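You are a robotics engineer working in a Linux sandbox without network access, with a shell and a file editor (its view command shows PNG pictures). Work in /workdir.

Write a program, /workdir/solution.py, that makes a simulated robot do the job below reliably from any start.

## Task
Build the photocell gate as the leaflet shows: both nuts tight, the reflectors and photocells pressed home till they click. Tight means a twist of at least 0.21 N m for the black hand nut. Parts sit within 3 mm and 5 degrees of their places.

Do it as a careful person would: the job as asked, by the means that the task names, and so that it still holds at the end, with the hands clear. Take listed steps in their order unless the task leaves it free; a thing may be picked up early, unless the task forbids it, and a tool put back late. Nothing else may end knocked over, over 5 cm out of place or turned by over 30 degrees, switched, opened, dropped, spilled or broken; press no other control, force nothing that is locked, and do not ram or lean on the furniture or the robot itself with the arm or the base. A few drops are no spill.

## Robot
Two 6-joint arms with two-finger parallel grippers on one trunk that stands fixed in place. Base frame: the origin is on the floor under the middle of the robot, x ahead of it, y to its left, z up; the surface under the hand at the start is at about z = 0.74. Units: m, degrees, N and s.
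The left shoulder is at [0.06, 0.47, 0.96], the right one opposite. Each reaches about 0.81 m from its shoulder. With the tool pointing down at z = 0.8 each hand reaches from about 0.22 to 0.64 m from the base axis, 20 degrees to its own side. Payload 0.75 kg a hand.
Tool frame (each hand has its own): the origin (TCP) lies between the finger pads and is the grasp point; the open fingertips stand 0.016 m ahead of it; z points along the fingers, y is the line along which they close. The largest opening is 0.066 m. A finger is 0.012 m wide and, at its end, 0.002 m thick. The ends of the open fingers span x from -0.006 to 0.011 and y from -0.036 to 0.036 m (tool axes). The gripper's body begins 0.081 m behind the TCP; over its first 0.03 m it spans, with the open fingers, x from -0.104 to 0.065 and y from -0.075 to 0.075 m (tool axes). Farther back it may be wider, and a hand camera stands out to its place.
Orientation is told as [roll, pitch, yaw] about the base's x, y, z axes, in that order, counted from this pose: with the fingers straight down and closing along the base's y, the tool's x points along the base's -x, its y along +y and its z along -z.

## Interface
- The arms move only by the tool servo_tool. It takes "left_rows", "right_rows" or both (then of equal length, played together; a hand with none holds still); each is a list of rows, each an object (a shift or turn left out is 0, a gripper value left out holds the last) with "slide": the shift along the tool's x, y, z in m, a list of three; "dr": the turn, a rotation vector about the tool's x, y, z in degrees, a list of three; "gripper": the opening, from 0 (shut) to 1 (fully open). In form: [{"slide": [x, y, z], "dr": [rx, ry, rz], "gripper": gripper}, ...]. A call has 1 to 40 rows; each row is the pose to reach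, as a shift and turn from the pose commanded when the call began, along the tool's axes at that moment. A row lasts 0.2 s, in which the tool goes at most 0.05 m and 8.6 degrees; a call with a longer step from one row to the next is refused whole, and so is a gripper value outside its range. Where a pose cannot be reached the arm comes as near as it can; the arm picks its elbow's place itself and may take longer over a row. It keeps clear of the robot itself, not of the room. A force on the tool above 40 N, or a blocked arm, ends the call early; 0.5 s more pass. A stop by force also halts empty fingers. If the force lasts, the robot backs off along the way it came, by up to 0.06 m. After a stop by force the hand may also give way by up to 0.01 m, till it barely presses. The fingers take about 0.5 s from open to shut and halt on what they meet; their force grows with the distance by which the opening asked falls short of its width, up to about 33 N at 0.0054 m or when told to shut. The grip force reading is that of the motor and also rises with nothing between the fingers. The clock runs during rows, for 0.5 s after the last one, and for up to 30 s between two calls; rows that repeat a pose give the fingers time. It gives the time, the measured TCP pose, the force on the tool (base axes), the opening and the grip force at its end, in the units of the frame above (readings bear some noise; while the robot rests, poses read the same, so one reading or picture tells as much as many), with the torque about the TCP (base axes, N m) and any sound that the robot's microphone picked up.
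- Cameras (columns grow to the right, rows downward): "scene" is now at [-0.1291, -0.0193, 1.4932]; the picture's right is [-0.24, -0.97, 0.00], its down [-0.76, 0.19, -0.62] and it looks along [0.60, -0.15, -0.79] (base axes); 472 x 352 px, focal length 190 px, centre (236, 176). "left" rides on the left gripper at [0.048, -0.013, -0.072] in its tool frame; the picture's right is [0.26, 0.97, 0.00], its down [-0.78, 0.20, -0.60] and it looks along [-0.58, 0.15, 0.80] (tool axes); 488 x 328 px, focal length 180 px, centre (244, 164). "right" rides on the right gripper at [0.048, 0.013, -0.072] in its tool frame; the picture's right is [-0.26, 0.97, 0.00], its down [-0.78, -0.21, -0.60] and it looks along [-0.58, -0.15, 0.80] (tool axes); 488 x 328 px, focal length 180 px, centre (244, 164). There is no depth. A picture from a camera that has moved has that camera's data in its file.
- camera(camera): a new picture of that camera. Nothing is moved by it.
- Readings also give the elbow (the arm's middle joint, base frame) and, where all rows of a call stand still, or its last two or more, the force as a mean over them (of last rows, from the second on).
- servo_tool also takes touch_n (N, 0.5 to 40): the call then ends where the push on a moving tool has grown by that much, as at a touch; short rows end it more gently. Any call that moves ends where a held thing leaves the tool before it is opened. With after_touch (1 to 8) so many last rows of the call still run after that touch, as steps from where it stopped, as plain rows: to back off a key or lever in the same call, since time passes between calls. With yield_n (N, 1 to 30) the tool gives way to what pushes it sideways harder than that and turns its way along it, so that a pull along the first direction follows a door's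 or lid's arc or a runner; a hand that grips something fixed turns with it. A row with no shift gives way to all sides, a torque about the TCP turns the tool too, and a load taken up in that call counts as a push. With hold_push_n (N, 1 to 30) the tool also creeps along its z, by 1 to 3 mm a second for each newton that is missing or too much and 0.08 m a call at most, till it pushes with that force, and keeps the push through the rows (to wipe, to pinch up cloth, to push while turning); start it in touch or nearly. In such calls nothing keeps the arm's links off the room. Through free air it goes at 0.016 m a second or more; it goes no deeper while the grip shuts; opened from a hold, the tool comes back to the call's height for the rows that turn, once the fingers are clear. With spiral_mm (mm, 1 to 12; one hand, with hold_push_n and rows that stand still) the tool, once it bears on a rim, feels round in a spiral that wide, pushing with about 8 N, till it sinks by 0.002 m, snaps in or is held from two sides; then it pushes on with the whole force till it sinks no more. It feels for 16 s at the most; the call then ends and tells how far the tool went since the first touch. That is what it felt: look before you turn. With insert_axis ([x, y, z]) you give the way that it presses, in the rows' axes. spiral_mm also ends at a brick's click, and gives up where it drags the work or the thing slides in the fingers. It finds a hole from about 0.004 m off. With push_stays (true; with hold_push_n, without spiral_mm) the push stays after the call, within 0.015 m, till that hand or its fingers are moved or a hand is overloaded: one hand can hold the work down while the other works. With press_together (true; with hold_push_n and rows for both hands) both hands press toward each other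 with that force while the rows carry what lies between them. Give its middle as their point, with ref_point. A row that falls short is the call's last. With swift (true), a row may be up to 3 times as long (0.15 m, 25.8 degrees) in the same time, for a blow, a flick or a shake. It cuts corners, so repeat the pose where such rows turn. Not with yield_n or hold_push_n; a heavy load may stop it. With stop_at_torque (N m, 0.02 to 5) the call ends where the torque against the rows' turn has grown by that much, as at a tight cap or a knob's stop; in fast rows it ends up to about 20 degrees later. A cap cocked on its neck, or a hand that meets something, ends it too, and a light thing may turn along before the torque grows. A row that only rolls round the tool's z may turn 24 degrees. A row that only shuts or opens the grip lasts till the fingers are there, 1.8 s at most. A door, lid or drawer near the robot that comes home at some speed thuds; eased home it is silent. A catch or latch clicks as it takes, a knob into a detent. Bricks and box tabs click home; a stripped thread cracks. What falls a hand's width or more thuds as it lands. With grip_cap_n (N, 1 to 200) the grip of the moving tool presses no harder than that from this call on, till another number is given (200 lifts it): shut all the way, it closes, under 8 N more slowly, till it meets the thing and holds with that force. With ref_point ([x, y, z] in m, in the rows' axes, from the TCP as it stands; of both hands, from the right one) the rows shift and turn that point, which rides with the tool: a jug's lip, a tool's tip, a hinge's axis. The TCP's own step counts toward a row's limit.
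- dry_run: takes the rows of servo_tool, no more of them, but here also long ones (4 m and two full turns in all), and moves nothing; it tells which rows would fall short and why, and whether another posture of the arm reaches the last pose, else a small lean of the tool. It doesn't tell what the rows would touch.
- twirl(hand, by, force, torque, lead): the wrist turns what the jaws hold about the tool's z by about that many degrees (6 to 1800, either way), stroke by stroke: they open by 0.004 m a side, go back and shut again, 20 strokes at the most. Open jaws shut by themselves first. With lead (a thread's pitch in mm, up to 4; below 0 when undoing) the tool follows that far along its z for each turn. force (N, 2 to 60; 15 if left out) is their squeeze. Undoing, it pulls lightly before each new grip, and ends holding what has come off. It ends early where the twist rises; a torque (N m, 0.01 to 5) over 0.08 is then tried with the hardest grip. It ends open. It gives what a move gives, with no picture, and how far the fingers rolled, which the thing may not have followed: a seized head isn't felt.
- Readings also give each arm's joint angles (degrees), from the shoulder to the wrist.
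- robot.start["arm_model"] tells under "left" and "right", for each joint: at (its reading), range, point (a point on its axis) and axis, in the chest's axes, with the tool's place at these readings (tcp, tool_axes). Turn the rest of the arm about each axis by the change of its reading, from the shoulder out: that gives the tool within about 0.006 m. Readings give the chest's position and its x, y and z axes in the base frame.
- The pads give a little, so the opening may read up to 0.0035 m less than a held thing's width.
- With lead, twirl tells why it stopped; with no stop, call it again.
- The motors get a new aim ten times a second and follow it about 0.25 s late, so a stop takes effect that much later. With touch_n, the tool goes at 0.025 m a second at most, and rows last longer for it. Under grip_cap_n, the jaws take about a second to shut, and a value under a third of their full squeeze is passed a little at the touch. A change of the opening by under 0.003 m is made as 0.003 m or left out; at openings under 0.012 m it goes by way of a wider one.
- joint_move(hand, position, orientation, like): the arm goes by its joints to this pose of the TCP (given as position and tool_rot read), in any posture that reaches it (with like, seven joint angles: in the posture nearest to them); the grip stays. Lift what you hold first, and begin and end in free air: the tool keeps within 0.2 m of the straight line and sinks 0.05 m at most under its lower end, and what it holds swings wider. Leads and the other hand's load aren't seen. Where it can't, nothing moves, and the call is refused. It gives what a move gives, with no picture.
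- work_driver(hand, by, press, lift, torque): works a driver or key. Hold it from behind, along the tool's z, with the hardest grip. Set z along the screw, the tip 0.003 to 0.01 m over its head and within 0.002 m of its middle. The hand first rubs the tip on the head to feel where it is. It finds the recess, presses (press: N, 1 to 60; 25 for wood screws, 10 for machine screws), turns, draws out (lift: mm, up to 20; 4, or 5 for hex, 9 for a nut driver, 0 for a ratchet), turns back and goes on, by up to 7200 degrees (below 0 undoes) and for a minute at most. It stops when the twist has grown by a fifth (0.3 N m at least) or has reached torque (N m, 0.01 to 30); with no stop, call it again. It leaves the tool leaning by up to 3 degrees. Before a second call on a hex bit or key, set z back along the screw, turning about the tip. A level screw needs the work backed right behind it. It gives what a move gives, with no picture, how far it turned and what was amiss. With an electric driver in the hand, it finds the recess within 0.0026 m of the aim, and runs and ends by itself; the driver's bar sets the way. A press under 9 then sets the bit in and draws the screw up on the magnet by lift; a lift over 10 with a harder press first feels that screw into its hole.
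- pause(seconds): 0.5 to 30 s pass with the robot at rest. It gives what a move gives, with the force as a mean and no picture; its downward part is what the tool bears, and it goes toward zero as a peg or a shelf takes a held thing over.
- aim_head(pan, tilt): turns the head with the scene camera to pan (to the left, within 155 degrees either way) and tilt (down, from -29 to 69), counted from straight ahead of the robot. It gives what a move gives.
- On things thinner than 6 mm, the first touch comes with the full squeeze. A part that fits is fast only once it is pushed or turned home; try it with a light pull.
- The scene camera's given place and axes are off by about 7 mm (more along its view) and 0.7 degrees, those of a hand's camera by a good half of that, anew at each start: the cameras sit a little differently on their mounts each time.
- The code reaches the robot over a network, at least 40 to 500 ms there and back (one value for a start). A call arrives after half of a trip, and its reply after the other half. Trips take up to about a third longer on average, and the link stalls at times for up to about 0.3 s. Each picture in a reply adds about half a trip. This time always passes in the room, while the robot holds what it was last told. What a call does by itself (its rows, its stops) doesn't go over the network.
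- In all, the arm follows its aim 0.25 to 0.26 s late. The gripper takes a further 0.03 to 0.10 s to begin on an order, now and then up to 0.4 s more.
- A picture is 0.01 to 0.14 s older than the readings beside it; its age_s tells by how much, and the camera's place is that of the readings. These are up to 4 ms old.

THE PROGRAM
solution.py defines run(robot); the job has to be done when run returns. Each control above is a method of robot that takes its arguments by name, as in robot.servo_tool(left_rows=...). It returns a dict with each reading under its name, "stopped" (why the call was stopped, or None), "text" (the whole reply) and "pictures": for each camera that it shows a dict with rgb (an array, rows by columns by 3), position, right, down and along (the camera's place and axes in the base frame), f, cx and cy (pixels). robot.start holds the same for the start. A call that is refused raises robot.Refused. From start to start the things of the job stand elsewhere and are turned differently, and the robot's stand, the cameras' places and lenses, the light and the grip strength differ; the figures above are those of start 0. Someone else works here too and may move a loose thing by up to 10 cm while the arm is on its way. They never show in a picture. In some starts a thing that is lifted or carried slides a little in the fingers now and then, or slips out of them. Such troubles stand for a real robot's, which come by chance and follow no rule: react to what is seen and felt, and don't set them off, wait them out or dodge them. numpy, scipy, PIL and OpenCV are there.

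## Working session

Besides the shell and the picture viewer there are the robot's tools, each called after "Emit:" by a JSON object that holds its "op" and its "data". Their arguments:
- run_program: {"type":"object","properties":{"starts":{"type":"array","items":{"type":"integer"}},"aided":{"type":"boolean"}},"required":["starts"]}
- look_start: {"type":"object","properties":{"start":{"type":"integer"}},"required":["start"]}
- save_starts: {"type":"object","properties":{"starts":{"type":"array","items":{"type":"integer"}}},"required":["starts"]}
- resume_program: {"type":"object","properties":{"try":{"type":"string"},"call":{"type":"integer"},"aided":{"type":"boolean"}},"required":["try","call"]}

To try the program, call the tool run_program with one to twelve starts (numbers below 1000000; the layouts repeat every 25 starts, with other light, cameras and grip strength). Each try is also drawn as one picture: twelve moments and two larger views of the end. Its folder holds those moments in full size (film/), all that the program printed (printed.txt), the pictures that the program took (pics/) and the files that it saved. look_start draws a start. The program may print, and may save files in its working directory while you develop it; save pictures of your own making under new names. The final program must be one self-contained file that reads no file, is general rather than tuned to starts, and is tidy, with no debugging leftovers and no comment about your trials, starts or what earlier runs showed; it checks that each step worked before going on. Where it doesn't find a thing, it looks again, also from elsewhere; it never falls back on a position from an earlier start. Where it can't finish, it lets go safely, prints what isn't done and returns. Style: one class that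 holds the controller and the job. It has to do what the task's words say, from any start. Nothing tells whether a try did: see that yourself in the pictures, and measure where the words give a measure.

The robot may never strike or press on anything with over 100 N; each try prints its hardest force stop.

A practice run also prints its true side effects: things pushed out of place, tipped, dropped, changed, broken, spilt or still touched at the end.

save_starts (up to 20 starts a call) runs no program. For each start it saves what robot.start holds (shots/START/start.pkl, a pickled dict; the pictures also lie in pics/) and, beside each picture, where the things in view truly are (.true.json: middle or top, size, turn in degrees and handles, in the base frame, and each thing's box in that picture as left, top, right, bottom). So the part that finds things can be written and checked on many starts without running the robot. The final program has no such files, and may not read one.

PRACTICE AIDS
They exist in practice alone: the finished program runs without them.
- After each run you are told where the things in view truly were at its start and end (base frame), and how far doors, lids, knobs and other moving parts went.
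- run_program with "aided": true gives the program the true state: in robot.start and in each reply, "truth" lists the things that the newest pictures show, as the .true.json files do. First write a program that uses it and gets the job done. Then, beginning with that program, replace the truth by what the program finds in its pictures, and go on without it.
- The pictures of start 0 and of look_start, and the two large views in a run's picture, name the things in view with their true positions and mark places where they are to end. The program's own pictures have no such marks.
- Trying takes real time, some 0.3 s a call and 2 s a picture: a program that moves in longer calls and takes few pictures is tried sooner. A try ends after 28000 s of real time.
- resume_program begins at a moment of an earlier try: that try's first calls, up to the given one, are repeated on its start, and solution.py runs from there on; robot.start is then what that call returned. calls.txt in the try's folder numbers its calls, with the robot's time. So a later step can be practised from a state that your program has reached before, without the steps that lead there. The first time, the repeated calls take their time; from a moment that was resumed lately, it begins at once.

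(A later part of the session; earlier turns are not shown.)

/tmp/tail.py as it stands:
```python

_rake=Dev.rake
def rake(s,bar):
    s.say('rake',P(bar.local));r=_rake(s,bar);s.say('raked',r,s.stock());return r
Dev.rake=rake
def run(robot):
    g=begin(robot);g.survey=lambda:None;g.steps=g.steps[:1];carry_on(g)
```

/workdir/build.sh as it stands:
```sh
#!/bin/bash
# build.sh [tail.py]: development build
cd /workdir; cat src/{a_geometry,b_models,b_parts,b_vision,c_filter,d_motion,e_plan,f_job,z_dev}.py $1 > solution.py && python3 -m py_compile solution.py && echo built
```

```bash
cd /workdir && sed -n '120,$p' src/c_filter.py
```

```text
    if kind == "block" and purpose == "move":
        # One that lies on its side is taken by a wing, and one that is far off may be taken askew.
        grasps += [(0, frame(Z * 15 * MM) @ ON_SIDE @ grasp_at((wing, 0, 0), spin, lean))
                   for wing, spin, lean in grid((-22, 22), (0, 180), leans)]
        grasps += [(4 + (abs(skew) + abs(roll)) / 4, grasp_at((0, 0, 20), spin + skew, lean, roll))
                   for spin, skew, lean, roll in grid((0, 180), (-22, -11, 11, 22), range(-55, 0, 5), (-14, -7, 0, 7, 14))]
    return Record(costs=np.array([cost for cost, _ in grasps]), poses=np.array([pose for _, pose in grasps]))


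@lru_cache(None)
def straddles():
    """Poses with their costs in which the open fingers stand askew on both sides of the bar."""
    options = grid(range(-96, 97, 48), (0, 180), (-34, -17, 0, 17, 34), range(-60, 1, 5))
    return Record(costs=np.abs(options[:, 0]) / 96 + np.abs(options[:, 2]) / 17,
                  poses=np.array([grasp_at((place, 0, 11.5), spin + skew, lean) for place, spin, skew, lean in options]))


def squared(kind, grasp):
    """A grasp as it is once the pads have turned a block flat to them."""
    return inverse(aligned(inverse(grasp), PAD, Y)) if kind == "block" else grasp


def towed(start, end, pull, shares):
    """Poses of a long thing after shares of a straight pull at a place along it: it trails like a cart."""
    hitch, trail = apply(start, X * end), wrap(heading(start[:3, 0] * end) - heading(pull))
    swings = 2 * np.degrees(np.arctan(np.tan(trail * DEG / 2) * np.exp(-np.array(shares) * norm(pull) / 0.23))) - trail
    return [frame(hitch + np.r_[pull, 0] * share) @ turn(Z, swing) @ frame(-hitch) @ start
            for share, swing in zip(shares, swings)]


class GateBuilder:
    def __init__(self, robot):
        self.robot, self.reading = robot, robot.start
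        self.random = np.random.default_rng(0)
        self.eye = {hand: find_eye(hand, robot.start["pictures"][hand], self.opening(hand)) for hand in HANDS}
        self.errors = {"left": np.zeros(24), "right": np.zeros(24), "scene": np.zeros(6)}
        self.rows = {"left": slice(0, 24), "right": slice(24, 48), "scene": slice(48, 54)}
        self.covariance = np.diag(np.r_[ARM_DOUBT, LOCAL_DOUBT, ARM_DOUBT, LOCAL_DOUBT, SCENE_DOUBT] ** 2)
        self.last_look = {hand: self.tool(hand) for hand in HANDS}
        self.things, self.table_edge, self.last_seen, self.not_found, self.lifted_kinds = [], None, [], [], set()
        self.aim = {hand: self.joints(hand) + SAG for hand in HANDS}
        self.aim_known, self.sounds, self.steps = dict.fromkeys(HANDS, False), "", STEPS

    # ------------------------------------------------------------ what is known

    def opening(self, hand):
        return self.reading[hand + "_gripper_width"]

    def joints(self, hand):
        axes = Rotation.from_euler("xyz", self.reading[hand + "_tool_rot"], degrees=True).as_matrix()
        return backward(hand, frame(self.reading[hand + "_position"], axes) @ DOWN)

    def tool(self, hand):
        return calibrated(hand, self.joints(hand), self.errors[hand])

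    def pose(self, thing):
        if thing.parent is None:
            return thing.local
        return (self.tool(thing.parent) if thing.parent in HANDS else self.pose(thing.parent)) @ thing.local

    def middle(self, thing):
        return apply(self.pose(thing), thing.shape.middle)

    def all_of(self, kind):
        return [thing for thing in self.things if thing.kind == kind]

    @property
    def base(self):
        for base in self.all_of("base"):
            return base
        raise Setback("the base is not found")

    def fitted(self, kind, place):
        return next((thing for thing in self.all_of(kind) if thing.seat == place), None)

    def missing(self):
        return [kind for kind in HANDLING if sum(thing.trust > 0 for thing in self.all_of(kind)) < KINDS[kind].count]

    def add(self, kind, parent, local, spread):
        used = [thing.rows.start for thing in self.things]
        first = next(row for row in range(self.rows["scene"].stop, 10 ** 4, 6) if row not in used)
        self.covariance = np.pad(self.covariance, (0, max(0, first + 6 - len(self.covariance))))
        thing = Record(rows=slice(first, first + 6), kind=kind, shape=MODELS[kind], trust=1, fit=None, seat=None)
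        self.things.append(thing)
        self.attach(thing, parent, local, spread)
        return thing

    def forget(self, thing):
        self.last_seen.append(np.r_[self.middle(thing)[:2], TABLE])
        self.things = [other for other in self.things if other is not thing and other.parent is not thing]

    def knows(self, thing):
        return any(other is thing for other in self.things)

    def attach(self, thing, parent, local, spread):
        """Lets a thing go with a hand, with the base or with the table (None) from now on."""
        thing.parent, thing.local = parent, local
        self.covariance[thing.rows] = self.covariance[:, thing.rows] = 0
        self.loosen(thing, spread)

    @staticmethod
    def slack(thing, spread):
        """A thing's covariance for doubts in its parent's axes, about the finger pads or else its own origin."""
        lever = adjoint(inverse(thing.local) @ frame(PAD if thing.parent in HANDS else thing.local[:3, 3]))
        return lever * spread ** 2 @ lever.T

    def loosen(self, thing, spread):
        self.covariance[thing.rows, thing.rows] += self.slack(thing, spread)

    def correct(self, change):
        self.errors = {name: errors + change[self.rows[name]] for name, errors in self.errors.items()}
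        for thing in self.things:
            thing.local = thing.local @ twist(change[thing.rows])

    def off_table(self, points):
        """How far points lie outside the table's edge (below zero: inside)."""
        return (points[..., :2] @ self.table_edge[:, :2].T + self.table_edge[:, 2]).max(-1)

    # ------------------------------------------------------------ seeing

    def camera_pose(self, view, errors=None):
        errors = self.errors[view.camera] if errors is None else errors
        if view.camera == "scene":
            return view.given @ twist(errors)
        return calibrated(view.camera, view.joints, errors) @ self.eye[view.camera]

    def fingers(self, opening):
        return [np.diag([1, side, 1, 1]) @ frame(Y * opening / 2) for side in (1, -1)]

    def take_view(self, camera):
        picture = self.robot.camera(camera=camera)["pictures"][camera]
        axes = Rotation.from_matrix(np.c_[picture["right"], picture["down"], picture["along"]]).as_matrix()
        view = Record(camera=camera, focal=picture["f"], centre=np.array([picture["cx"], picture["cy"]]) - 0.5,
                      size=np.array(picture["rgb"].shape[1::-1]), given=frame(picture["position"], axes), fingers=[])
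        if camera in HANDS:
            view.joints = backward(camera, view.given @ inverse(CAMERA[camera]))
            view.fingers = [(FINGER, inverse(self.eye[camera]) @ pose, MM) for pose in self.fingers(self.opening(camera))]
            self.forget_local_error(camera)
        view.clear = ~grown(sum((silhouette(view, FINGER, pose) for _, pose, _ in view.fingers), np.zeros(view.size[::-1])), 2)
        ground = self.ground(view)
        near = np.all(np.abs(ground[..., :2] - [0.5, 0.05]) < [0.27, 0.52], -1) & view.clear
        for thing, pose in zip(self.things, self.placed(view)):
            near &= silhouette(view, thing.shape, pose) == 0
        describe(view, picture["rgb"].astype(np.float32), near)
        if self.table_edge is None:
            solid = cv2.morphologyEx(view.table.astype(np.uint8), cv2.MORPH_OPEN, np.ones((5, 5)))
            labels = cv2.connectedComponents(solid)[1]
            top = labels == np.bincount(labels[near & (solid > 0)]).argmax()
            self.table_edge = ConvexHull(cv2.approxPolyDP(cv2.convexHull(np.float32(ground[top, :2])), 0.02, True)[:, 0]).equations
        return view

    def forget_local_error(self, hand):
        """What the calibration leaves unexplained holds only near the pose where it was seen."""
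        moved = untwist(inverse(self.last_look[hand]) @ self.tool(hand))
        kept = 0.9 * np.exp(-norm(moved[:3]) / 0.12 - norm(moved[3:]) / 0.7)
        rows = slice(self.rows[hand].stop - 6, self.rows[hand].stop)
        self.errors[hand][18:] *= kept
        self.covariance[rows] *= kept
        self.covariance[:, rows] *= kept
        self.covariance[rows, rows] += np.diag(LOCAL_DOUBT ** 2) * (1 - kept ** 2)
        self.last_look[hand] = self.tool(hand)

    def ground(self, view, pixels=None, height=TABLE):
        """Where the rays through pixels (all, if left out) meet a level plane."""
        if pixels is None:
            pixels = np.dstack(np.meshgrid(*map(np.arange, view.size)))
        camera = self.camera_pose(view)
        rays = (pixels - view.centre) / view.focal @ camera[:3, :2].T + camera[:3, 2]
        return camera[:3, 3] + rays * (height - camera[2, 3]) / np.minimum(rays[..., 2:], -1e-3)

    def placed(self, view):
        """Every thing's pose in the camera's frame."""
        to_camera = inverse(self.camera_pose(view))
        return [inverse(self.eye[view.camera]) @ thing.local if thing.parent == view.camera else to_camera @ self.pose(thing)
                for thing in self.things]

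    def blockers(self, view, thing, poses):
        return view.fingers + [(other.shape, at, 0.5 * MM) for other, at in zip(self.things, poses) if other is not thing]

    def outlines(self, view, things):
        """For those of the things that show: the thing, its pose in the camera's frame and its edges."""
        poses, found = self.placed(view), []
        for thing, pose in zip(self.things, poses):
            if any(thing is other for other in things):
                edges = outline(view, thing.shape, pose, self.blockers(view, thing, poses))
                if edges.weights.sum() > 3:
                    found.append((thing, pose, edges))
        return found

    def lever(self, view, thing, pose):
        """How a thing's twist in the camera's frame depends on the filter's state."""
        lever = np.zeros((6, len(self.covariance)))
        lever[:, thing.rows] = adjoint(pose)
        if thing.parent != view.camera:
            lever[:, self.rows[view.camera]] = -view.lever
            if thing.parent is not None:
                lever[:, thing.parent.rows] = adjoint(pose @ inverse(thing.local))
        return lever

    def refine(self, view, shape, pose, covariance, blockers, tries=1):
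        """Fits one model alone, with its doubt given as a twist in the camera's frame. Gives the best fit, if any."""
        first, fits = outline(view, shape, pose, blockers), []
        for _ in range(tries if first.weights.sum() > 3 else 0):
            change = search(view, first, covariance, self.random)[0]
            for reach in (3, 2, 2):
                edges = outline(view, shape, twist(change) @ pose, blockers)
                if edges.weights.sum() < 3:
                    break
                fit = measure(view, edges, reach)
                pull = np.linalg.solve(np.eye(6) + fit.matrix @ covariance, fit.vector + fit.matrix @ change)
                change = covariance @ pull
            else:
                fit.pose, fit.score = twist(change) @ pose, fit.size * (fit.match + 0.3 * fit.fill - 0.5) - 0.2 * pull @ change
                fits.append(fit)
        return max(fits, key=lambda fit: fit.score, default=None)

    def follow_load(self, view, thing):
        """Finds how the held thing sits in the fingers. The farther it has slid, the more doubt is left."""
        blockers, to_camera, found = self.blockers(view, thing, self.placed(view)), inverse(self.eye[view.camera]), []
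        for odds, swing, slip in SLIPS:
            if not any(fit.match > 0.8 - 0.01 * odds for _, fit, _ in found):
                pose = to_camera @ frame(PAD) @ turn(Y, swing) @ frame(-PAD) @ thing.local
                spread = self.covariance[thing.rows, thing.rows] + self.slack(thing, slip)
                fit = self.refine(view, thing.shape, pose, adjoint(pose) @ spread @ adjoint(pose).T, blockers, 10)
                found += [(fit.score - odds, fit, spread)] if self.fits(fit) else []
        if found:
            _, fit, self.covariance[thing.rows, thing.rows] = max(found, key=lambda item: item[0])
            thing.local = self.eye[view.camera] @ fit.pose

    def fit_things(self, view, things):
        """Moves the filter's state so that the things fit the picture. Gives the new covariance."""
        total = np.zeros(len(self.covariance))
        shown = self.outlines(view, things)
        standing = sorted((item for item in shown if item[0].parent != view.camera), key=lambda item: -item[2].weights.sum())
        if standing:
            lever = self.lever(view, *standing[0][:2])
            spread = lever @ self.covariance @ lever.T
            edges = Record(**{name: np.concatenate([getattr(item[2], name) for item in standing])
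                              for name in ("points", "normals", "weights", "colours")})
            if doubt(view, edges, spread) > 1.5:
                total = self.covariance @ lever.T @ np.linalg.solve(spread, search(view, edges, spread, self.random)[0])
                self.correct(total)
                shown = self.outlines(view, things)
        for thing, pose, edges in (item for item in shown if item[0].parent != view.camera):
            spread = adjoint(pose) @ self.covariance[thing.rows, thing.rows] @ adjoint(pose).T
            unsure = doubt(view, edges, spread) > 1.5 and edges.weights.sum() > 8 and thing.kind not in FIXED
            tries = 8 if shimmers(thing.kind, thing.local) else 3
            fit = unsure and self.refine(view, thing.shape, pose, spread, self.blockers(view, thing, self.placed(view)), tries)
            if fit:
                change = np.zeros(len(total))
                change[thing.rows] = untwist(inverse(pose) @ fit.pose)
                self.correct(change)
                total = total + change
        covariance = self.covariance
        for reach in (5, 3, 2, 2):
            levers, matrix, vector = [], [], []
            for thing, pose, edges in self.outlines(view, things):
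                thing.fit, lever = measure(view, edges, reach), self.lever(view, thing, pose)
                levers.append(lever)
                matrix.append(thing.fit.matrix @ lever)
                vector.append(thing.fit.vector + matrix[-1] @ total)
            if levers:
                spread, matrix = self.covariance @ np.vstack(levers).T, np.vstack(matrix)
                gain = spread @ np.linalg.inv(np.eye(len(matrix)) + matrix @ spread)
                change = gain @ np.concatenate(vector) - total
                self.correct(change)
                total, covariance = total + change, self.covariance - gain @ (matrix @ self.covariance)
        return (covariance + covariance.T) / 2

    def snapshot(self):
        return self.errors, self.covariance.copy(), [(thing, thing.local) for thing in self.things]

    def go_back(self, errors, covariance, poses):
        self.errors, self.covariance = errors, covariance.copy()
        for thing, pose in poses:
            thing.local = pose

    def track(self, view):
        """Updates the filter from a picture, leaving out things that are not where they were."""
        camera = self.camera_pose(view)
        view.lever = np.transpose([untwist(inverse(camera) @ self.camera_pose(view, self.errors[view.camera] + 1e-6 * step)) / 1e-6
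                                   for step in np.eye(len(self.errors[view.camera]))])
        for thing in self.things:
            thing.fit = None
            if self.is_loose(thing):
                self.loosen(thing, doubts(1.5, 0.5, 1.5, 2) if shimmers(thing.kind, thing.local) else doubts(0.15, 0, 0, 0.1))
            elif thing.parent == view.camera:
                self.follow_load(view, thing)
        things = [thing for thing in self.things if thing.kind != "leaflet"
                  and (thing.parent not in HANDS or thing.parent == view.camera)]
        before = self.snapshot()
        while True:
            covariance = self.fit_things(view, things)
            if not any(thing.fit and not self.fits(thing.fit) for thing in things):
                break
            things = [thing for thing in things if self.fits(thing.fit)]
            self.go_back(*before)
        self.covariance = covariance

    def refit(self, view, thing):
        """Looks whether a long thing that fits poorly has been nudged, or taken one hole off. Tells whether it has."""
        group = [other for other in self.things if (other is thing or other.parent is thing) and other.fit]
        fits, before = [other.fit for other in group], self.snapshot()

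        def match():
            return np.average([other.fit.match for other in group], weights=[other.fit.size for other in group])

        least = match() + 0.15 if sum(fit.size for fit in fits) > 15 else 1
        for shift in () if least > 0.98 else PEG_PLACES if thing.kind == "bar" else (0,):
            thing.local = thing.local @ frame(X * shift * MM)
            self.loosen(thing, doubts(6, 0, 0, 3))
            self.fit_things(view, group)
            if match() > max(least, 0.75) and sum(other.fit.size - 0.7 * fit.size for other, fit in zip(group, fits)) > 0:
                return True
            self.go_back(*before)
        for other, fit in zip(group, fits):
            other.fit = fit
        return False

    def update_trust(self):
        for thing in self.things:
            fit = thing.fit
            if fit and thing.seat is None and thing.parent not in HANDS:
                if fit.share > 0.5 and fit.size > 10 or fit.size > 50 and self.fits(fit):
                    gone = fit.fill < 0.15 and fit.match < 0.35
                    thing.trust = min(thing.trust + (1 if self.fits(fit) else -2 if gone else -1), 3)

    @staticmethod
    def fits(fit):
        """Tells whether a fit shows a thing: by its edges and its colour, or by very good edges, as metal mirrors the table."""
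        return fit is not None and (fit.match > 0.45 and fit.fill > 0.25 or fit.match > 0.72 and fit.size > 10)

    def detect(self, view, kind, perched=False):
        """Looks for things of a kind that nothing known explains: on the table, or else perched on something."""
        wanted, to_camera, found = KINDS[kind], inverse(self.camera_pose(view)), False
        free = view.free
        if perched:
            others = {RED, GREEN, BLUE_OR_BLACK, GREY, BLACK} - {wanted.colour}
            free = view.clear & ~grown(sum((silhouette(view, shape, pose, others) for shape, pose, _ in view.known), 0 * free), 2)
        count, labels, stats, centres = cv2.connectedComponentsWithStats(np.uint8(free & (view.colours[wanted.colour] > 0.5)))
        for label in 1 + np.argsort(-stats[1:, 4])[:8]:
            # A further one of a kind is only looked for upright, where someone may have moved one.
            sure = sum(thing.seat is not None or thing.parent in HANDS for thing in self.all_of(kind))
            complete = wanted.count <= sum(thing.trust > 0 and (not thing.fit or self.fits(thing.fit)) for thing in self.all_of(kind))
            if sure == wanted.count or complete and (wanted.count == 1 or kind == "post" or perched):
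                break
            blob, heights = (labels == label) & (view.free | perched), np.arange(0, 0.15, 2 * MM)
            ray = apply(to_camera, [self.ground(view, centres[label], TABLE + height) for height in heights])
            support = heights[hidden(ray, view.known).argmin()] + 2 * MM if perched else 0
            blur = ray[0, 2] / view.focal / MM
            if perched and (blur > 2.5 or self.room(MODELS["nut"], frame(ray[0]), view.known) > 0.035):
                continue
            if blob.sum() >= 8 and wanted.area[0] < blob.sum() * blur ** 2 < wanted.area[1]:
                rests = wanted.rests[:1] if complete or blur > 2.6 and kind != "post" else wanted.rests
                pose = self.explain(view, kind, blob, rests, support)
                if pose is not None:
                    self.admit(kind, pose, resting_doubts(pose, 2 + 2 * blur))
                    self.account_for(view, MODELS[kind], to_camera @ pose)
                    found = True
        return found

    @staticmethod
    def account_for(view, shape, pose):
        view.free = view.free & ~grown(silhouette(view, shape, pose), 6 if shape is MODELS["leaflet"] else 2)
        view.known.append((shape, pose, 0.5 * MM))

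    def guesses(self, view, kind, blob, rest, period, support, blockers):
        """The likeliest poses (camera frame), with their doubts, of a thing that rests in one way and shows as a patch."""
        shape, to_camera, found = MODELS[kind], inverse(self.camera_pose(view)), []
        spot = apply(on_table(kind, rest), np.array(KINDS[kind].spot) * MM)
        points = self.ground(view, np.argwhere(blob)[:, ::-1], spot[2] + support)
        middle, long = points.mean(0), norm((rest[:3, :3] @ shape.half)[:2]) > 0.05
        if long:
            axis = np.linalg.eigh(np.cov(points[:, :2].T))[1][:, 1]
            yaws = heading(axis) - (90 if kind == "post" else 0) + np.arange(0, period, 180)
        else:
            yaws = np.arange(0, max(period, 1), 20)
        rise, tilt = (5, 12) if support else (0.5, 0.3 if rest is UPRIGHT else 3)
        for yaw in yaws:
            lever = to_camera @ frame(middle) @ turn(Z, yaw)
            pose, lever = lever @ frame(-spot) @ on_table(kind, rest), adjoint(lever)
            spread = lever * doubts(0.2 * shape.radius / MM if long else 4, rise, tilt, 8 * (period > 0)) ** 2 @ lever.T
            edges = outline(view, shape, pose, blockers)
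            if edges.weights.sum() > 5:
                change, score = search(view, edges, spread, self.random)
                found.append((score, twist(change) @ pose, spread / 9))
        return [guess[1:] for guess in sorted(found, key=lambda guess: -guess[0])[:3]]

    def explain(self, view, kind, blob, rests, support):
        """The pose of a kind of thing that explains a patch of its colour, if there is one. With support it may tilt."""
        shape, blockers, best, chosen = MODELS[kind], view.fingers + ([] if support else view.known), 0, None
        for rest, period in rests:
            for pose, spread in self.guesses(view, kind, blob, rest, period, support, blockers):
                fit = self.refine(view, shape, pose, spread, blockers, 4 if support or shimmers(kind, rest) else 1)
                if fit and fit.match > (0.55 if rest is UPRIGHT and not support else 0.7) and fit.fill > 0.4 and fit.share > 0.4:
                    covered, pose = grown(silhouette(view, shape, fit.pose), 1)[blob].mean(), self.camera_pose(view) @ fit.pose
                    score = fit.match + 0.5 * fit.fill + covered + 0.12 * (rest is UPRIGHT)
                    room = min(self.room(shape, fit.pose, view.known), over_table(shape, pose))
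                    if covered > 0.6 and score > best and -5.5 * MM < room < 0.01:
                        best, chosen = score, pose if support else self.rested(kind, pose)
        return chosen

    def is_reversed(self, view, thing, pose):
        """Tells whether a close picture shows that a thing is the other way round than it was taken to be."""
        ends = ENDS[thing.kind]
        eye = inverse(pose)[:3, 3] - Z * ends.length / 2 * MM
        if thing.kind == "post":
            outlines = [outline(view, thing.shape, at, view.fingers) for at in (pose, reversed_pose("post", pose))]
            now, other = (measure(view, edges, 2).match if edges.weights.sum() > 30 else np.nan for edges in outlines)
            return other > now + 0.04
        if norm(eye) > 0.16 or abs(unit(eye)[2]) < 0.35 or thing.fit.share < 0.8:
            return False
        height = ends.length * (eye[2] > 0)
        inner, outer = (np.median(pixel_values(view.red[None], 0, project(view, apply(pose, prism(disc(size), height, height) * MM))))
                        for size in (ends.circle, 21))
        return (inner - outer > ends.limit) != (eye[2] > 0)

    @staticmethod
    def rested(kind, pose):
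        """A pose laid exactly on the table. Blocks and the bar are the same either way up."""
        middle = apply(pose, MODELS[kind].middle)
        if kind in ("block", "bar") and pose[2, 2] < -0.7:
            pose = frame(middle) @ turn(pose[:3, 0], 180) @ frame(-middle) @ pose
        pose = aligned(pose, middle, Z)
        if kind == "photocell":
            pose = frame(middle) @ turn(np.cross(pose[:3, 2], Z), DIP) @ frame(-middle) @ pose
        return on_table(kind, pose)

    def admit(self, kind, pose, spread):
        """Enters a thing that was found, in place of the one that it most likely is."""
        middle = apply(pose, MODELS[kind].middle)
        same = [thing for thing in self.all_of(kind) if KINDS[kind].count == 1
                or thing.parent is None and norm(self.middle(thing) - middle) < 0.02]
        if kind == "stand":
            for thing in same:
                self.forget(thing)
            stand = self.add(kind, None, pose, spread)
            stand.shape = MODELS["empty stand"]
            for x in STAND_PLACES:
                self.add("post", stand, frame((x * MM, 0, 5 * MM)), doubts(0.4, 0.3, 0.5, 1.5))
        elif same:
            flipped = kind == "base" and same[0].local[:3, 0] @ pose[:3, 0] < 0
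            self.attach(same[0], None, pose @ turn(Z, 180 * flipped), spread)
            same[0].trust, same[0].fit = 1, None
        else:
            self.add(kind, None, pose, spread)

    def look(self, camera):
        """Takes a picture, updates what is known, and finds things that are new or have moved."""
        view = self.take_view(camera)
        self.track(view)
        if any([self.refit(view, thing) for thing in self.things if thing.kind in ("base", "bar") and thing.parent is None]):
            self.track(view)
        self.update_trust()
        view.free, view.known = view.clear & (self.off_table(self.ground(view)) < -5 * MM), []
        for thing, pose in zip(self.things, self.placed(view)):
            if thing.kind in ENDS and thing.parent is None and self.fits(thing.fit) and self.is_reversed(view, thing, pose):
                local = reversed_pose(thing.kind, thing.local)
                self.attach(thing, None, local, resting_doubts(local, 3))
            if thing.parent is not None or not thing.fit or self.fits(thing.fit) or thing.trust > 1 and thing.kind in FIXED:
                self.account_for(view, thing.shape, pose)
        found = [self.detect(view, kind) for kind in KINDS if kind != ("post" if camera == "scene" else "leaflet")]
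        if camera in HANDS:
            found += [self.detect(view, kind, True) for kind in self.missing() if kind in self.lifted_kinds]
        for thing in self.things:
            refuted = thing.trust < 0 or thing.trust == 0 and thing.kind not in self.missing()
            if refuted and (self.is_loose(thing) or getattr(thing.parent, "kind", None) == "base"):
                self.forget(thing)
        if any(found):
            self.track(view)
        return view
```

```bash
cd /workdir && cat src/a_geometry.py src/b_models.py src/b_parts.py
```

```text
"""Builds the photocell gate of the leaflet with two soft arms and their cameras.

One Kalman filter holds the arms' calibration and the poses of all things; every picture updates it by fitting
the edges of part models. The base is slid to where the left arm can work on it from straight above, parts out of
that arm's reach are passed over the table, and each part is fitted and checked in the leaflet's order.
Lengths are in metres and angles in degrees, except that part drawings are in millimetres and twists use radians.
"""
from contextlib import suppress
from functools import lru_cache
from heapq import heapify, heappop, heappush
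from itertools import islice
from types import SimpleNamespace as Record

import cv2
import numpy as np
from scipy.spatial import ConvexHull, cKDTree
from scipy.spatial.transform import Rotation

MM = 1e-3
TABLE = 0.74
X, Y, Z = np.eye(3)


# ---------------------------------------------------------------- poses

def frame(place=(0, 0, 0), axes=np.eye(3)):
    pose = np.eye(4)
    pose[:3, :3], pose[:3, 3] = axes, place
    return pose


def twist(vector):
    return frame(vector[:3], cv2.Rodrigues(np.array(vector[3:], float))[0])


def untwist(pose):
    return np.r_[pose[:3, 3], Rotation.from_matrix(pose[:3, :3]).as_rotvec()]


def turn(axis, degrees):
    return frame(axes=cv2.Rodrigues(axis * np.radians(degrees))[0])


def inverse(pose):
    return frame(-pose[:3, 3] @ pose[:3, :3], pose[:3, :3].T)


def apply(pose, points):
    return np.asarray(points) @ pose[:3, :3].T + pose[:3, 3]


def adjoint(pose):
    axes = pose[:3, :3]
    return np.block([[axes, np.cross(pose[:3, 3], axes.T).T], [np.zeros((3, 3)), axes]])


def norm(vectors):
    return np.linalg.norm(vectors, axis=-1)


def unit(vectors):
    return vectors / (norm(vectors)[..., None] + 1e-12)


def angle(a, b):
    return np.degrees(np.arccos(np.clip(unit(a) @ unit(b), -1, 1)))


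def heading(vector):
    return np.degrees(np.arctan2(vector[1], vector[0]))


def wrap(degrees, period=360):
    return (degrees + period / 2) % period - period / 2


def grid(*ranges):
    return np.stack(np.meshgrid(*ranges, indexing="ij"), -1).reshape(-1, len(ranges))


def line(start, end, step=5 * MM):
    """Poses from start (left out) to end on a straight line."""
    change = untwist(inverse(start) @ end)
    count = int(max(norm(change[:3]) / step, norm(change[3:]) / 0.08)) + 1
    return [start @ twist(change * (k + 1) / count) for k in range(count)]


def lifted(pose, height):
    return frame(Z * height) @ pose


def aligned(pose, point, direction):
    """A pose turned about a point so that its axis nearest to a direction lies along it."""
    axes = np.vstack([pose[:3, :3].T, -pose[:3, :3].T])
    axis = axes[(axes @ direction).argmax()]
    return frame(point) @ turn(unit(np.cross(axis, direction)), angle(axis, direction)) @ frame(-point) @ pose


# ---------------------------------------------------------------- the arms

HANDS = ("left", "right")
DOWN = turn(Y, 180)
SHOULDER = {"left": np.array([0.06, 0.47, 0.96]), "right": np.array([0.06, -0.47, 0.96])}
JOINT_SIGN = {"left": np.array([-1, 1, 1, -1, 1, -1]), "right": np.ones(6)}
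UPPER_ARM, FOREARM, WRIST = np.array([0.05955, 0, 0.3]), 0.3, 0.1997
JOINT_LOW, JOINT_HIGH = np.array([-100, -40, 22, -120, 8, -170]), np.array([100, 70, 160, 120, 122, 170])
CAMERA = {hand: frame([0.048, 0.013 * side, -0.072], Rotation.from_matrix(np.transpose(
    [[-0.2565 * side, 0.9665, 0], [-0.7752, -0.2057 * side, -0.5973], [-0.5773, -0.1532 * side, 0.802]])).as_matrix())
    for hand, side in zip(HANDS, (-1, 1))}


def arm_links(hand, joints):
    """Frames of the upper arm, the forearm, the wrist's housing and the tool."""
    q = joints * JOINT_SIGN[hand]
    upper = frame(SHOULDER[hand]) @ turn(Z, q[0]) @ turn(Y, q[1])
    fore = upper @ frame(UPPER_ARM) @ turn(Y, q[2])
    wrist = fore @ frame(Z * FOREARM) @ turn(Z, q[3])
    return upper, fore, wrist, wrist @ turn(Y, q[4]) @ turn(Z, q[5]) @ frame(Z * WRIST)


def forward(hand, joints):
    return arm_links(hand, joints)[-1]


def backward(hand, pose):
    """Joint angles for a tool pose, with the elbow up; the arm is fully stretched if the pose is too far."""
    wrist = pose[:3, 3] - pose[:3, 2] * WRIST - SHOULDER[hand]
    upper, span, bend = norm(UPPER_ARM), norm(wrist), np.degrees(np.arctan2(UPPER_ARM[0], UPPER_ARM[2]))
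    at_shoulder, at_elbow = np.degrees(np.arccos(np.clip(
        [(upper ** 2 + span ** 2 - FOREARM ** 2) / (2 * upper * span),
         (upper ** 2 + FOREARM ** 2 - span ** 2) / (2 * upper * FOREARM)], -1, 1)))
    q = [heading(wrist), angle(wrist, Z) - at_shoulder - bend, 180 - at_elbow + bend]
    rest = (turn(Z, q[0]) @ turn(Y, q[1] + q[2]))[:3, :3].T @ pose[:3, :3]
    q += [heading(rest[:, 2]), angle(rest[:, 2], Z), heading([-rest[2, 0], rest[2, 1]])]
    return np.array(q) * JOINT_SIGN[hand]


def calibrated(hand, joints, errors):
    """True tool pose, given the errors of the joints (6), the arm's mount (6) and the tool (6 lasting, 6 local)."""
    mount = frame(SHOULDER[hand]) @ twist(errors[6:12]) @ frame(-SHOULDER[hand])
    return mount @ forward(hand, joints + np.degrees(errors[:6])) @ twist(errors[12:18] + errors[18:])


# ---------------------------------------------------------------- part models

# Colours that a solid may have; one that is VAGUE only hides and blocks, as its edges are not known well.
RED, ORANGE, ORANGE_OR_PINK, GREEN, BLUE, BLUE_OR_BLACK, GREY, BLACK, CHROME, VAGUE = range(10)
FAR = 0.04


def box(length, width, x=0, y=0):
    return np.array([[1, 1], [-1, 1], [-1, -1], [1, -1]]) * [length / 2, width / 2] + [x, y]


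def disc(diameter, x=0, y=0, corners=24):
    around = np.arange(corners) * 2 * np.pi / corners
    return np.c_[np.cos(around), np.sin(around)] * diameter / 2 + [x, y]


def stack(outline, *levels):
    """Corners of a solid from an outline and pairs of height and scale."""
    return np.vstack([np.c_[outline * scale, np.full(len(outline), height)] for height, scale in levels])


def prism(outline, bottom, top):
    return stack(outline, (bottom, 1), (top, 1))


def model(solids, rims=(), step=2 * MM, rounded=False):
    """Edge samples and bounding planes of convex solids [(corners, colour)] with round or square marks on top."""
    samples, planes, corners = [], [], []

    def edge(start, end, face, other_face, crease, colour):
        length = norm(end - start)
        count = max(1, round(length / step + 0.013))
        samples.extend(np.r_[start + (end - start) * (k + 0.5) / count, unit(end - start), face, other_face,
                             length / count, crease, colour] for k in range(count))

    for points, colour in solids:
        hull = ConvexHull(np.array(points) * MM)
        planes.append(np.unique(hull.equations.round(7), axis=0))
        corners.append(hull.points)
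        for facet, neighbours in enumerate(hull.neighbors):
            for k, other in enumerate(neighbours):
                a, b = hull.equations[[facet, other], :3]
                if other > facet and a @ b < 0.9999 and colour != VAGUE:
                    edge(*hull.points[np.delete(hull.simplices[facet], k)], a, b, a @ b < 0.75 and not rounded, colour)
    for outline, height in rims:
        points = np.c_[outline, np.full(len(outline), height)] * MM
        for start, end in zip(points, np.roll(points, -1, 0)):
            edge(start, end, Z, np.cross(Z, unit(end - start)), 2, CHROME)
    samples = np.array(samples)
    points = np.vstack(corners)
    middles = np.array([c.mean(0) for c in corners])
    probes = np.vstack([points, samples[:, :3]])
    return Record(points=samples[:, :3], along=samples[:, 3:6], face=samples[:, 6:9], other_face=samples[:, 9:12],
                  length=samples[:, 12], crease=samples[:, 13], colour=samples[:, 14].astype(int),
                  planes=np.array([np.resize(faces, (max(map(len, planes)), 4)) for faces in planes]),
                  corners=corners, colours=[colour for _, colour in solids], middles=middles,
                  radii=np.array([norm(c - m).max() for c, m in zip(corners, middles)]),
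                  middle=(points.min(0) + points.max(0)) / 2, half=np.ptp(points, axis=0) / 2,
                  radius=norm(np.ptp(points, axis=0)) / 2, hull=points[ConvexHull(points).vertices],
                  probes=probes[np.unique(np.round(probes / (6 * MM)), axis=0, return_index=True)[1]])


def gap(shape, pose, other, other_pose):
    """Roughly the distance between two models, up to FAR; below zero where they overlap."""
    least, between = FAR, inverse(other_pose) @ pose
    if norm(apply(between, shape.middle) - other.middle) < shape.radius + other.radius + FAR:
        for solid, points in ((other, apply(between, shape.probes)), (shape, apply(inverse(between), other.probes))):
            points = points[np.all(np.abs(points - solid.middle) < solid.half + FAR, 1)]
            if len(points):
                least = min(least, (solid.planes[..., :3] @ points.T + solid.planes[..., 3:]).max(1).min())
    return least


def over_table(shape, pose):
    return apply(pose, shape.hull)[:, 2].min() - TABLE


POST_PLACES, PEG_PLACES, STAND_PLACES = (-108, 108), (-52, 0, 52), (-26, 26)
BLOCK_OUTLINE = np.array([[14, 14], [40, 6], [40, -6], [14, -14]])
POST = [(stack(box(1, 1), (0, 12), (4.5, 15), (113, 15), (114, 13)), GREY),
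        (stack(disc(1, corners=12), (114, 8), (141, 8), (143.5, 6.3)), CHROME)]
STAND = [(prism(box(113, 32), 0, 4), BLACK)] + [(prism(box(23, 23, x), 4, 14), BLACK) for x in STAND_PLACES]
MODELS = {
    "base": model([(prism(box(270, 79.6), 0.5, 11.5), BLUE_OR_BLACK)]
                  + [(prism(box(30, 30, x), 11.5, 37), GREY) for x in POST_PLACES]
                  + [(prism(disc(7, x, corners=12), 11.5, 19.5), CHROME) for x in PEG_PLACES],
                  [(box(18, 18, x), 37) for x in POST_PLACES]
                  + [(disc(8, x, y, 12), 12) for x in POST_PLACES for y in (-28, 28)]),
    "reflector": model([(prism(disc(29.7), 0.7, 13.9), RED)], rounded=True),
    "post": model(POST),
    "block": model([(prism(np.vstack([BLOCK_OUTLINE, -BLOCK_OUTLINE]), 0, 30), GREEN)], [(box(16.8, 16.8), 30)]),
    "bar": model([(prism(box(252, 31.8), 0.5, 14.5), GREY)],
                 [(disc(8.6, x, corners=12), 14.5) for x in POST_PLACES] + [(disc(18.3, x), 14.5) for x in PEG_PLACES]),
    "nut": model([(prism(disc(30.8), 0.8, 15.6), BLACK)], [(disc(13.7), 17)]),
    "photocell": model([(prism(disc(16.7), 0.5, 19.5), ORANGE_OR_PINK), (prism(disc(17.8), 19.5, 64), CHROME),
                        (prism(disc(25), 40, 44), VAGUE), (prism(disc(12.5), 64, 72), CHROME),
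                        (stack(disc(1), (72, 15.5), (79.7, 15.5), (85, 12.8)), CHROME)]),
    "rack": model([(prism(box(160, 36), 0, 43), BLACK), (prism(box(198, 24), 0, 3.5), BLACK)],
                  [(disc(20, x), 43) for x in PEG_PLACES]),
    "stand": model(STAND + [(points + [x, 0, 5], colour) for points, colour in POST for x in STAND_PLACES]),
    "empty stand": model(STAND),
    "gate": model([(prism(box(270, 80), 0, 68), BLUE), (prism(box(252, 32), 68, 160), GREY)], step=6 * MM),
    "leaflet": model([([[x, y, z] for x in (-210, 210) for y, z in ((0, 1), (133, 265), (134, 264), (1, 0))], GREY)], step=8 * MM),
}
# What the hands must keep clear of wherever the things are: the robot's own trunk and the wall beside the table.
WALL = 0.63
SURROUNDINGS = [(model([(corners, GREY)], step=0.05), np.eye(4), 0) for corners in (
    prism(box(200, 1200, 83), 700, 862), prism(box(900, 100, 500, WALL / MM + 50), 700, 1400))]
FINGER_SOLIDS = [np.array([[8.8, 0, 16.3], [-1.2, 0, 16.1], [8.8, 1, 16.3], [-1.2, 1, 16.1], [20.3, 5, -40], [20.8, 24, -39],
                           [-21, 0, -52], [-19, 25, -58], [20.3, 6, -60], [20.3, 25, -60]]),
                 np.array([[x, y, z] for y in (5, 26) for x, z in
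                           ((21, -38), (26, -43.5), (28, -49.5), (26, -56.5), (21, -85), (-26, -85), (-22, -52))])]
FINGER = model([(points, BLACK) for points in FINGER_SOLIDS])
FINGER_CORNERS = np.array([[8.4, 0.63, 17.7], [-1.24, 0.02, 16.09], [20.72, 28.04, -43.75], [-24.53, 6.52, -48.38]]) * MM
WIDEST, FINGERTIP_RANGE = 66, 0.11


@lru_cache(None)
def gripper(hand, opening):
    """A hand's model for an opening in millimetres: fingers, camera, rail, wrist and the bracket behind it."""
    fingers = [(points + [0, opening / 2, 0]) * [1, side, 1] for points in FINGER_SOLIDS for side in (1, -1)]
    camera = [[x, y * np.sign(CAMERA[hand][1, 3]), z] for y in (2, 27)
              for x, z in ((52, -67), (66, -80), (56, -95), (20, -105), (20, -90), (40, -77))]
    body = [prism(box(48, 152), -108, -81), prism(box(64, 64), -235, -108), prism(box(85, 52, -62), -150, -103)]
    return model([(points, BLACK) for points in fingers + [camera] + body], step=6 * MM)
```

```bash
cd /workdir && cat src/b_vision.py; cat sm.sh; cat endchk.py
```

```text
# ---------------------------------------------------------------- pictures

def ramp(values, low, high):
    return np.clip((values - low) / (high - low), 0, 1)


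def project(view, points):
    return view.focal * points[..., :2] / np.maximum(points[..., 2:], 3 * MM) + view.centre


def inside(view, pixels, margin=3):
    return np.all((pixels > margin) & (pixels < view.size - 1 - margin), -1)


def pixel_values(layers, layer, pixels):
    columns, rows = np.moveaxis((pixels + 0.5).astype(int), -1, 0)
    return layers[layer, rows.clip(0, layers.shape[1] - 1), columns.clip(0, layers.shape[2] - 1)]


def silhouette(view, shape, pose, but_colours=()):
    mask = np.zeros(view.size[::-1], np.uint8)
    for corners, colour in zip(shape.corners, shape.colours):
        points = apply(pose, corners)
        if points[:, 2].max() > 0.01 and colour not in but_colours:
            cv2.fillConvexPoly(mask, cv2.convexHull(project(view, points).round().astype(np.int32)), 1)
    return mask


def grown(mask, pixels):
    return cv2.dilate(mask.astype(np.uint8), np.ones((2 * pixels + 1, 2 * pixels + 1))) > 0


def describe(view, rgb, on_table):
    """Adds colour and edge layers to a view. Colours are told relative to the table, whatever the light."""
    tone = np.log(cv2.GaussianBlur(rgb, (0, 0), 0.8) + 8)
    chosen = tone[on_table] if on_table.sum() > 500 else tone.reshape(-1, 3)
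    chosen = chosen[chosen.sum(1) >= np.percentile(chosen.sum(1), 30)]
    yellowness = chosen[:, 1] - chosen[:, 2]
    table = np.median(chosen[yellowness >= np.median(yellowness)], 0)
    tone -= table
    redness, blueness, light = tone[..., 0] - tone[..., 1], tone[..., 2] - tone[..., 1], tone.mean(2)
    around = cv2.morphologyEx(np.minimum(light, 0), cv2.MORPH_CLOSE, np.ones((41, 41)))
    warm, green = ramp(redness, 0.12, 0.28), ramp(-redness, 0.2, 0.3) * ramp(-blueness, -0.1, 0)
    yellow = ramp(-blueness / np.maximum(redness, 0.1), 0.08, 0.22)
    blue = ramp(blueness, 0.22, 0.3) * ramp(-light, 0.05, 0.25)
    plain = (1 - warm) * (1 - green) * (1 - blue)
    grey = plain * ramp(blueness, 0.04, 0.1) * ramp(light, -0.95, -0.65)
    black = plain * ramp(-light + 0.5 * np.maximum(around, -0.8), 0.4, 0.7)
    pink = warm * ramp(-redness, -0.7, -0.5)
    view.colours = np.array([warm * (1 - yellow), warm * yellow, np.maximum(warm * yellow, pink), green, blue, blue + black,
                             grey, black, 0 * light])
    view.red = np.log(rgb[..., 0] + 8)
    view.table = (np.abs(redness) < 0.06) & (np.abs(blueness) < 0.06) & (light > -0.9)
    view.contrasts = cv2.transform(rgb / np.exp(table), np.array([[0.33, 0.33, 0.33], [1.2, -1.2, 0], [0, -1.5, 1.5]]))
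    smooth = cv2.GaussianBlur(view.contrasts, (0, 0), 1.3)
    across, down = (cv2.Sobel(smooth, cv2.CV_32F, dx, 1 - dx) / (smooth[..., :1] + 0.3) / 8 for dx in (1, 0))
    view.edges = np.array([np.tanh(norm(across * float(np.cos(a)) + down * float(np.sin(a))) / 0.06)
                           for a in np.arange(8) * np.pi / 8])


def hidden(points, blockers):
    """Tells which points (camera frame) lie behind one of the blockers: (model, pose, margin)."""
    found = np.zeros(len(points), bool)
    rays, reach = unit(points), norm(points)
    for shape, pose, margin in blockers:
        middles = apply(pose, shape.middles)
        ahead = rays @ middles.T
        near = (np.sum(middles ** 2, 1) - ahead ** 2 < (shape.radii + 2 * MM) ** 2) & (ahead - shape.radii < reach[:, None])
        which, solid = np.nonzero(near)
        if len(which):
            planes = shape.planes[solid]
            slope = np.einsum("ijk,ik->ij", planes[..., :3], points[which] @ pose[:3, :3])
            crossing = -(planes @ inverse(pose)[:, 3] - margin) / np.where(np.abs(slope) < 1e-12, 1e-12, slope)
            entry, leaving = np.where(slope < 0, crossing, 0).max(1), np.where(slope < 0, 1, crossing).min(1)
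            found[which[entry < np.minimum(leaving, 1)]] = True
    return found


def outline(view, shape, pose, blockers):
    """The edges of a model that a camera sees: points, pixels, outward normals and weights."""
    to_eye = unit(inverse(pose)[:3, 3] - shape.points)
    a, b = np.sum(shape.face * to_eye, 1), np.sum(shape.other_face * to_eye, 1)
    rim = shape.crease == 2
    index = np.flatnonzero(np.where(rim, a > 0.2, (a * b < 0) | ((shape.crease == 1) & (a > 0.2) & (b > 0.2))))
    outward = shape.face[index] + shape.other_face[index]
    points = apply(pose, shape.points[index])
    pixels = project(view, points)
    tangent = (project(view, points + 1e-4 * shape.along[index] @ pose[:3, :3].T) - pixels) / 1e-4
    normals = unit(tangent[:, ::-1] * [1, -1])
    normals *= np.sign(np.sum(normals * (project(view, points + 1e-4 * outward @ pose[:3, :3].T) - pixels), 1))[:, None]
    contour = (a * b < 0)[index] & ~rim[index]
    weights = np.minimum(norm(tangent) * shape.length[index] / 3, 1) * np.where(contour | rim[index], 1, 0.4)
    own = ~hidden(points + 0.3 * MM * outward @ pose[:3, :3].T, [(shape, pose, 0)])
    seen = own & (points[:, 2] > 0.02) & inside(view, pixels)
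    seen[seen] = ~hidden(points[seen], blockers)
    return Record(index=index[seen], points=points[seen], pixels=pixels[seen], normals=normals[seen], weights=weights[seen],
                  colours=np.where(contour, shape.colour[index], CHROME)[seen],
                  share=weights[seen].sum() / (weights[own].sum() + 1e-9))


def edge_motion(view, edges):
    """Pixels by which each edge sample moves along its normal for a twist in the camera's frame."""
    points, normals = edges.points, edges.normals
    slide = view.focal * np.c_[normals, -np.sum(normals * points[:, :2], 1) / points[:, 2]] / points[:, 2:]
    return np.c_[slide, np.cross(points, slide)]


def doubt(view, edges, covariance):
    """Pixels by which the edges may be off."""
    motion = edge_motion(view, edges)
    return np.sqrt(np.average(np.sum(motion @ covariance * motion, 1), weights=edges.weights))


def search(view, edges, covariance, random):
    """The twist, drawn from a covariance, that lays the edges best on the picture, and its score."""
    take = random.choice(len(edges.weights), 110, p=edges.weights / edges.weights.sum())
    points, normals, colours = edges.points[take], edges.normals[take], edges.colours[take]
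    direction = np.round(np.arctan2(normals[:, 1], normals[:, 0]) * 8 / np.pi).astype(int) % 8
    values, vectors = np.linalg.eigh(covariance)
    root, spread = vectors * np.sqrt(np.maximum(values, 0)), doubt(view, edges, covariance)
    best, scale, count = np.zeros(6), 1.2, int(np.clip(15 * spread ** 2, 200, 2500))
    while True:
        draws = best + np.vstack([np.zeros(6), scale * random.normal(size=(count, 6)) @ root.T])
        turned = np.cross(draws[:, None, 3:], points) + draws[:, None, :3]
        pixels = project(view, points + turned)
        gap = normals * np.clip(0.25 * scale * spread, 1.8, 4)
        scores = (pixel_values(view.edges, direction, pixels) + pixel_values(view.colours, colours, pixels - gap)
                  - pixel_values(view.colours, colours, pixels + gap))
        clear = pixel_values(view.clear[None], 0, pixels) | (points[:, 2] < FINGERTIP_RANGE)
        scores = np.where(clear & inside(view, pixels, 0), scores, 0.3).mean(1)
        best, scale, count = draws[scores.argmax()], scale * 0.35, 200
        if scale * spread < 0.7:
            return best, scores.max()


def edge_offsets(view, pixels, normals, reach):
    """Distance along each normal to the likeliest edge, and that edge's strength."""
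    steps = np.arange(-reach - 2, reach + 2.01, 0.5)
    places = (pixels[:, None] + normals[:, None] * steps[:, None]).astype(np.float32)
    profile = cv2.remap(view.contrasts, places, None, cv2.INTER_LINEAR, borderMode=cv2.BORDER_REPLICATE)
    change, steps = norm(profile[:, 4:] - profile[:, :-4]), steps[3:-3]
    middle = change[:, 1:-1]
    peaks = (middle >= change[:, :-2]) & (middle > change[:, 2:])
    scores = peaks * middle / (middle + 0.15) * np.exp(-0.5 * (steps / reach) ** 2)
    best = scores.argmax(1)
    before, at, after = (change[np.arange(len(best)), best + k] for k in range(3))
    offsets = steps[best] + 0.25 * (before - after) / np.minimum(before - 2 * at + after, -1e-6)
    return np.clip(offsets, -reach, reach), at * (scores.max(1) > 0)


def measure(view, edges, reach):
    """What the picture says about a model's twist (information matrix and vector), and how well the model fits."""
    offsets, strength = edge_offsets(view, edges.pixels, edges.normals, reach)
    weights = edges.weights * strength ** 2 / (strength ** 2 + 0.1 ** 2) / (1 + (3 * offsets / reach) ** 2)
    weights *= 5 / (1 + weights.sum() / 80)
    motion = np.c_[edge_motion(view, edges), np.ones(len(offsets))]
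    matrix, vector = motion.T @ (motion * weights[:, None]), motion.T @ (weights * offsets)
    blur = matrix[:6, 6] / (matrix[6, 6] + 1 / 0.25 ** 2)
    coloured = edges.weights * (edges.colours != CHROME)
    fill = pixel_values(view.colours, edges.colours, edges.pixels - 2 * edges.normals)
    unknown = 0.5 + 0.12 * (edges.weights.sum() - coloured.sum())
    return Record(matrix=matrix[:6, :6] - np.outer(blur, matrix[6, :6]), vector=vector[:6] - blur * vector[6],
                  match=np.average(ramp(strength, 0.03, 0.09) * ramp(-np.abs(offsets), -1.4, -0.7), weights=edges.weights),
                  fill=(coloured @ fill + unknown / 2) / (coloured.sum() + unknown), size=edges.weights.sum(), share=edges.share)


def find_eye(hand, picture, opening):
    """The hand camera's pose on the gripper, from the outline of the open fingers."""
    view = Record(focal=picture["f"], centre=np.array([picture["cx"], picture["cy"]]) - 0.5)
    view.contrasts = picture["rgb"].astype(np.float32) / 250
    tip, far_tip, knee, heel = FINGER_CORNERS + Y * opening / 2
    lines = [(tip, far_tip, knee, np.linspace(0.2, 0.8, 6)), (tip, knee, heel, np.linspace(0.04, 0.85, 24)),
             (far_tip, heel, knee, np.linspace(0.04, 0.85, 24))]
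    marks = np.array([np.array([a + (b - a) * t, b - a, a - c]) * [1, side, 1]
                      for side in (1, -1) for a, b, c, parts in lines for t in parts])

    def edges_from(eye):
        points, along, outward = apply(inverse(eye), marks[:, 0]), marks[:, 1] @ eye[:3, :3], marks[:, 2] @ eye[:3, :3]
        pixels = project(view, points)
        normals = unit((project(view, points + MM * along) - pixels)[:, ::-1] * [1, -1])
        normals *= np.sign(np.sum(normals * (project(view, points + MM * outward) - pixels), 1))[:, None]
        return Record(points=points, pixels=pixels, normals=normals)

    edges, shifts = edges_from(CAMERA[hand]), grid(*[np.arange(-12, 12.1, 1.2) * MM] * 3)
    tone = cv2.GaussianBlur(np.log(view.contrasts.mean(2) + 0.04), (0, 0), 2.5)
    places = project(view, edges.points - shifts[:, None]).astype(np.float32)
    rise = sum(cv2.remap(cv2.Sobel(tone, cv2.CV_32F, 1 - k, k) / 8, places, None, cv2.INTER_LINEAR) * edges.normals[:, k]
               for k in (0, 1))
    error = np.r_[shifts[np.tanh(rise / 0.1).mean(1).argmax()], 0, 0, 0]
    prior = np.diag(np.repeat([4 * MM, 0.005], 3) ** -2.0)
    for reach in (5, 4, 3, 2, 2, 2):
        edges = edges_from(CAMERA[hand] @ twist(error))
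        offsets, strength = edge_offsets(view, edges.pixels, edges.normals, reach)
        motion, weights = -edge_motion(view, edges), 4 * ramp(strength, 0.03, 0.28) / (1 + (3 * offsets / reach) ** 2)
        error += np.linalg.solve(prior + motion.T @ (motion * weights[:, None]), motion.T @ (weights * offsets) - prior @ error)
    return CAMERA[hand] @ twist(error)


for d in runs/$1_*; do f=$d/log.txt; echo "== ${d#runs/} lined $(grep -c 'lined up' $f) feelF $(grep -c 'feel_in False' $f) pressF $(grep -c 'press_home False' $f) slid $(grep -c SLID $f) search $(grep -c '] search ' $f) tight $(grep -o 'TIGHT [0-9.-]*' $f | cut -c7- | tr '\n' ' ') rounds $(grep -c ' round ' $f)"; grep "thud\|crack" $f | cut -c1-200; done; python3 ev.py $(cd runs; ls -d $1_*) | grep -v "^=="
"""Reads pasted 'truly, at the end' lines from a file and gives each part's error against its place on the base."""
import re,sys,numpy as np
seat={'reflector':(.761,(-52,0,52)),'gate post':(.825,(-108,108)),'guide block':(.793,(-108,108)),'cross bar':(.875,(0,)),'black hand nut':(.891,(-108,108)),'barrel photocell':(.885,(-52,0,52))}
per={'gate post':90,'guide block':180,'cross bar':180}
for l in open(sys.argv[1]):
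    T=[(n.strip(),np.array(eval(p)),float(y)) for n,p,y in re.findall(r'([a-z ]+) middle (\[.*?\]), turned (-?[\d.]+)',l)]
    if not T: continue
    _,b,by=[t for t in T if t[0]=='gate base'][0];u=np.array([np.cos(np.radians(by)),np.sin(np.radians(by))]);w={}
    for n,p,y in T:
        if n in seat:
            d=min(np.linalg.norm(np.r_[p[:2]-b[:2]-u*x/1e3,p[2]-seat[n][0]]) for x in seat[n][1])*1e3
            a=abs((y-by+per[n]/2)%per[n]-per[n]/2) if n in per else 0
            o=w.get(n,(0,0));w[n]=(max(o[0],d),max(o[1],a))
    print(l[:4],' '.join(f'{n.split()[-1]} {d:.1f}/{a:.0f}' for n,(d,a) in w.items()))
```

```bash
cd /workdir && ./build.sh
```

```text
built
```

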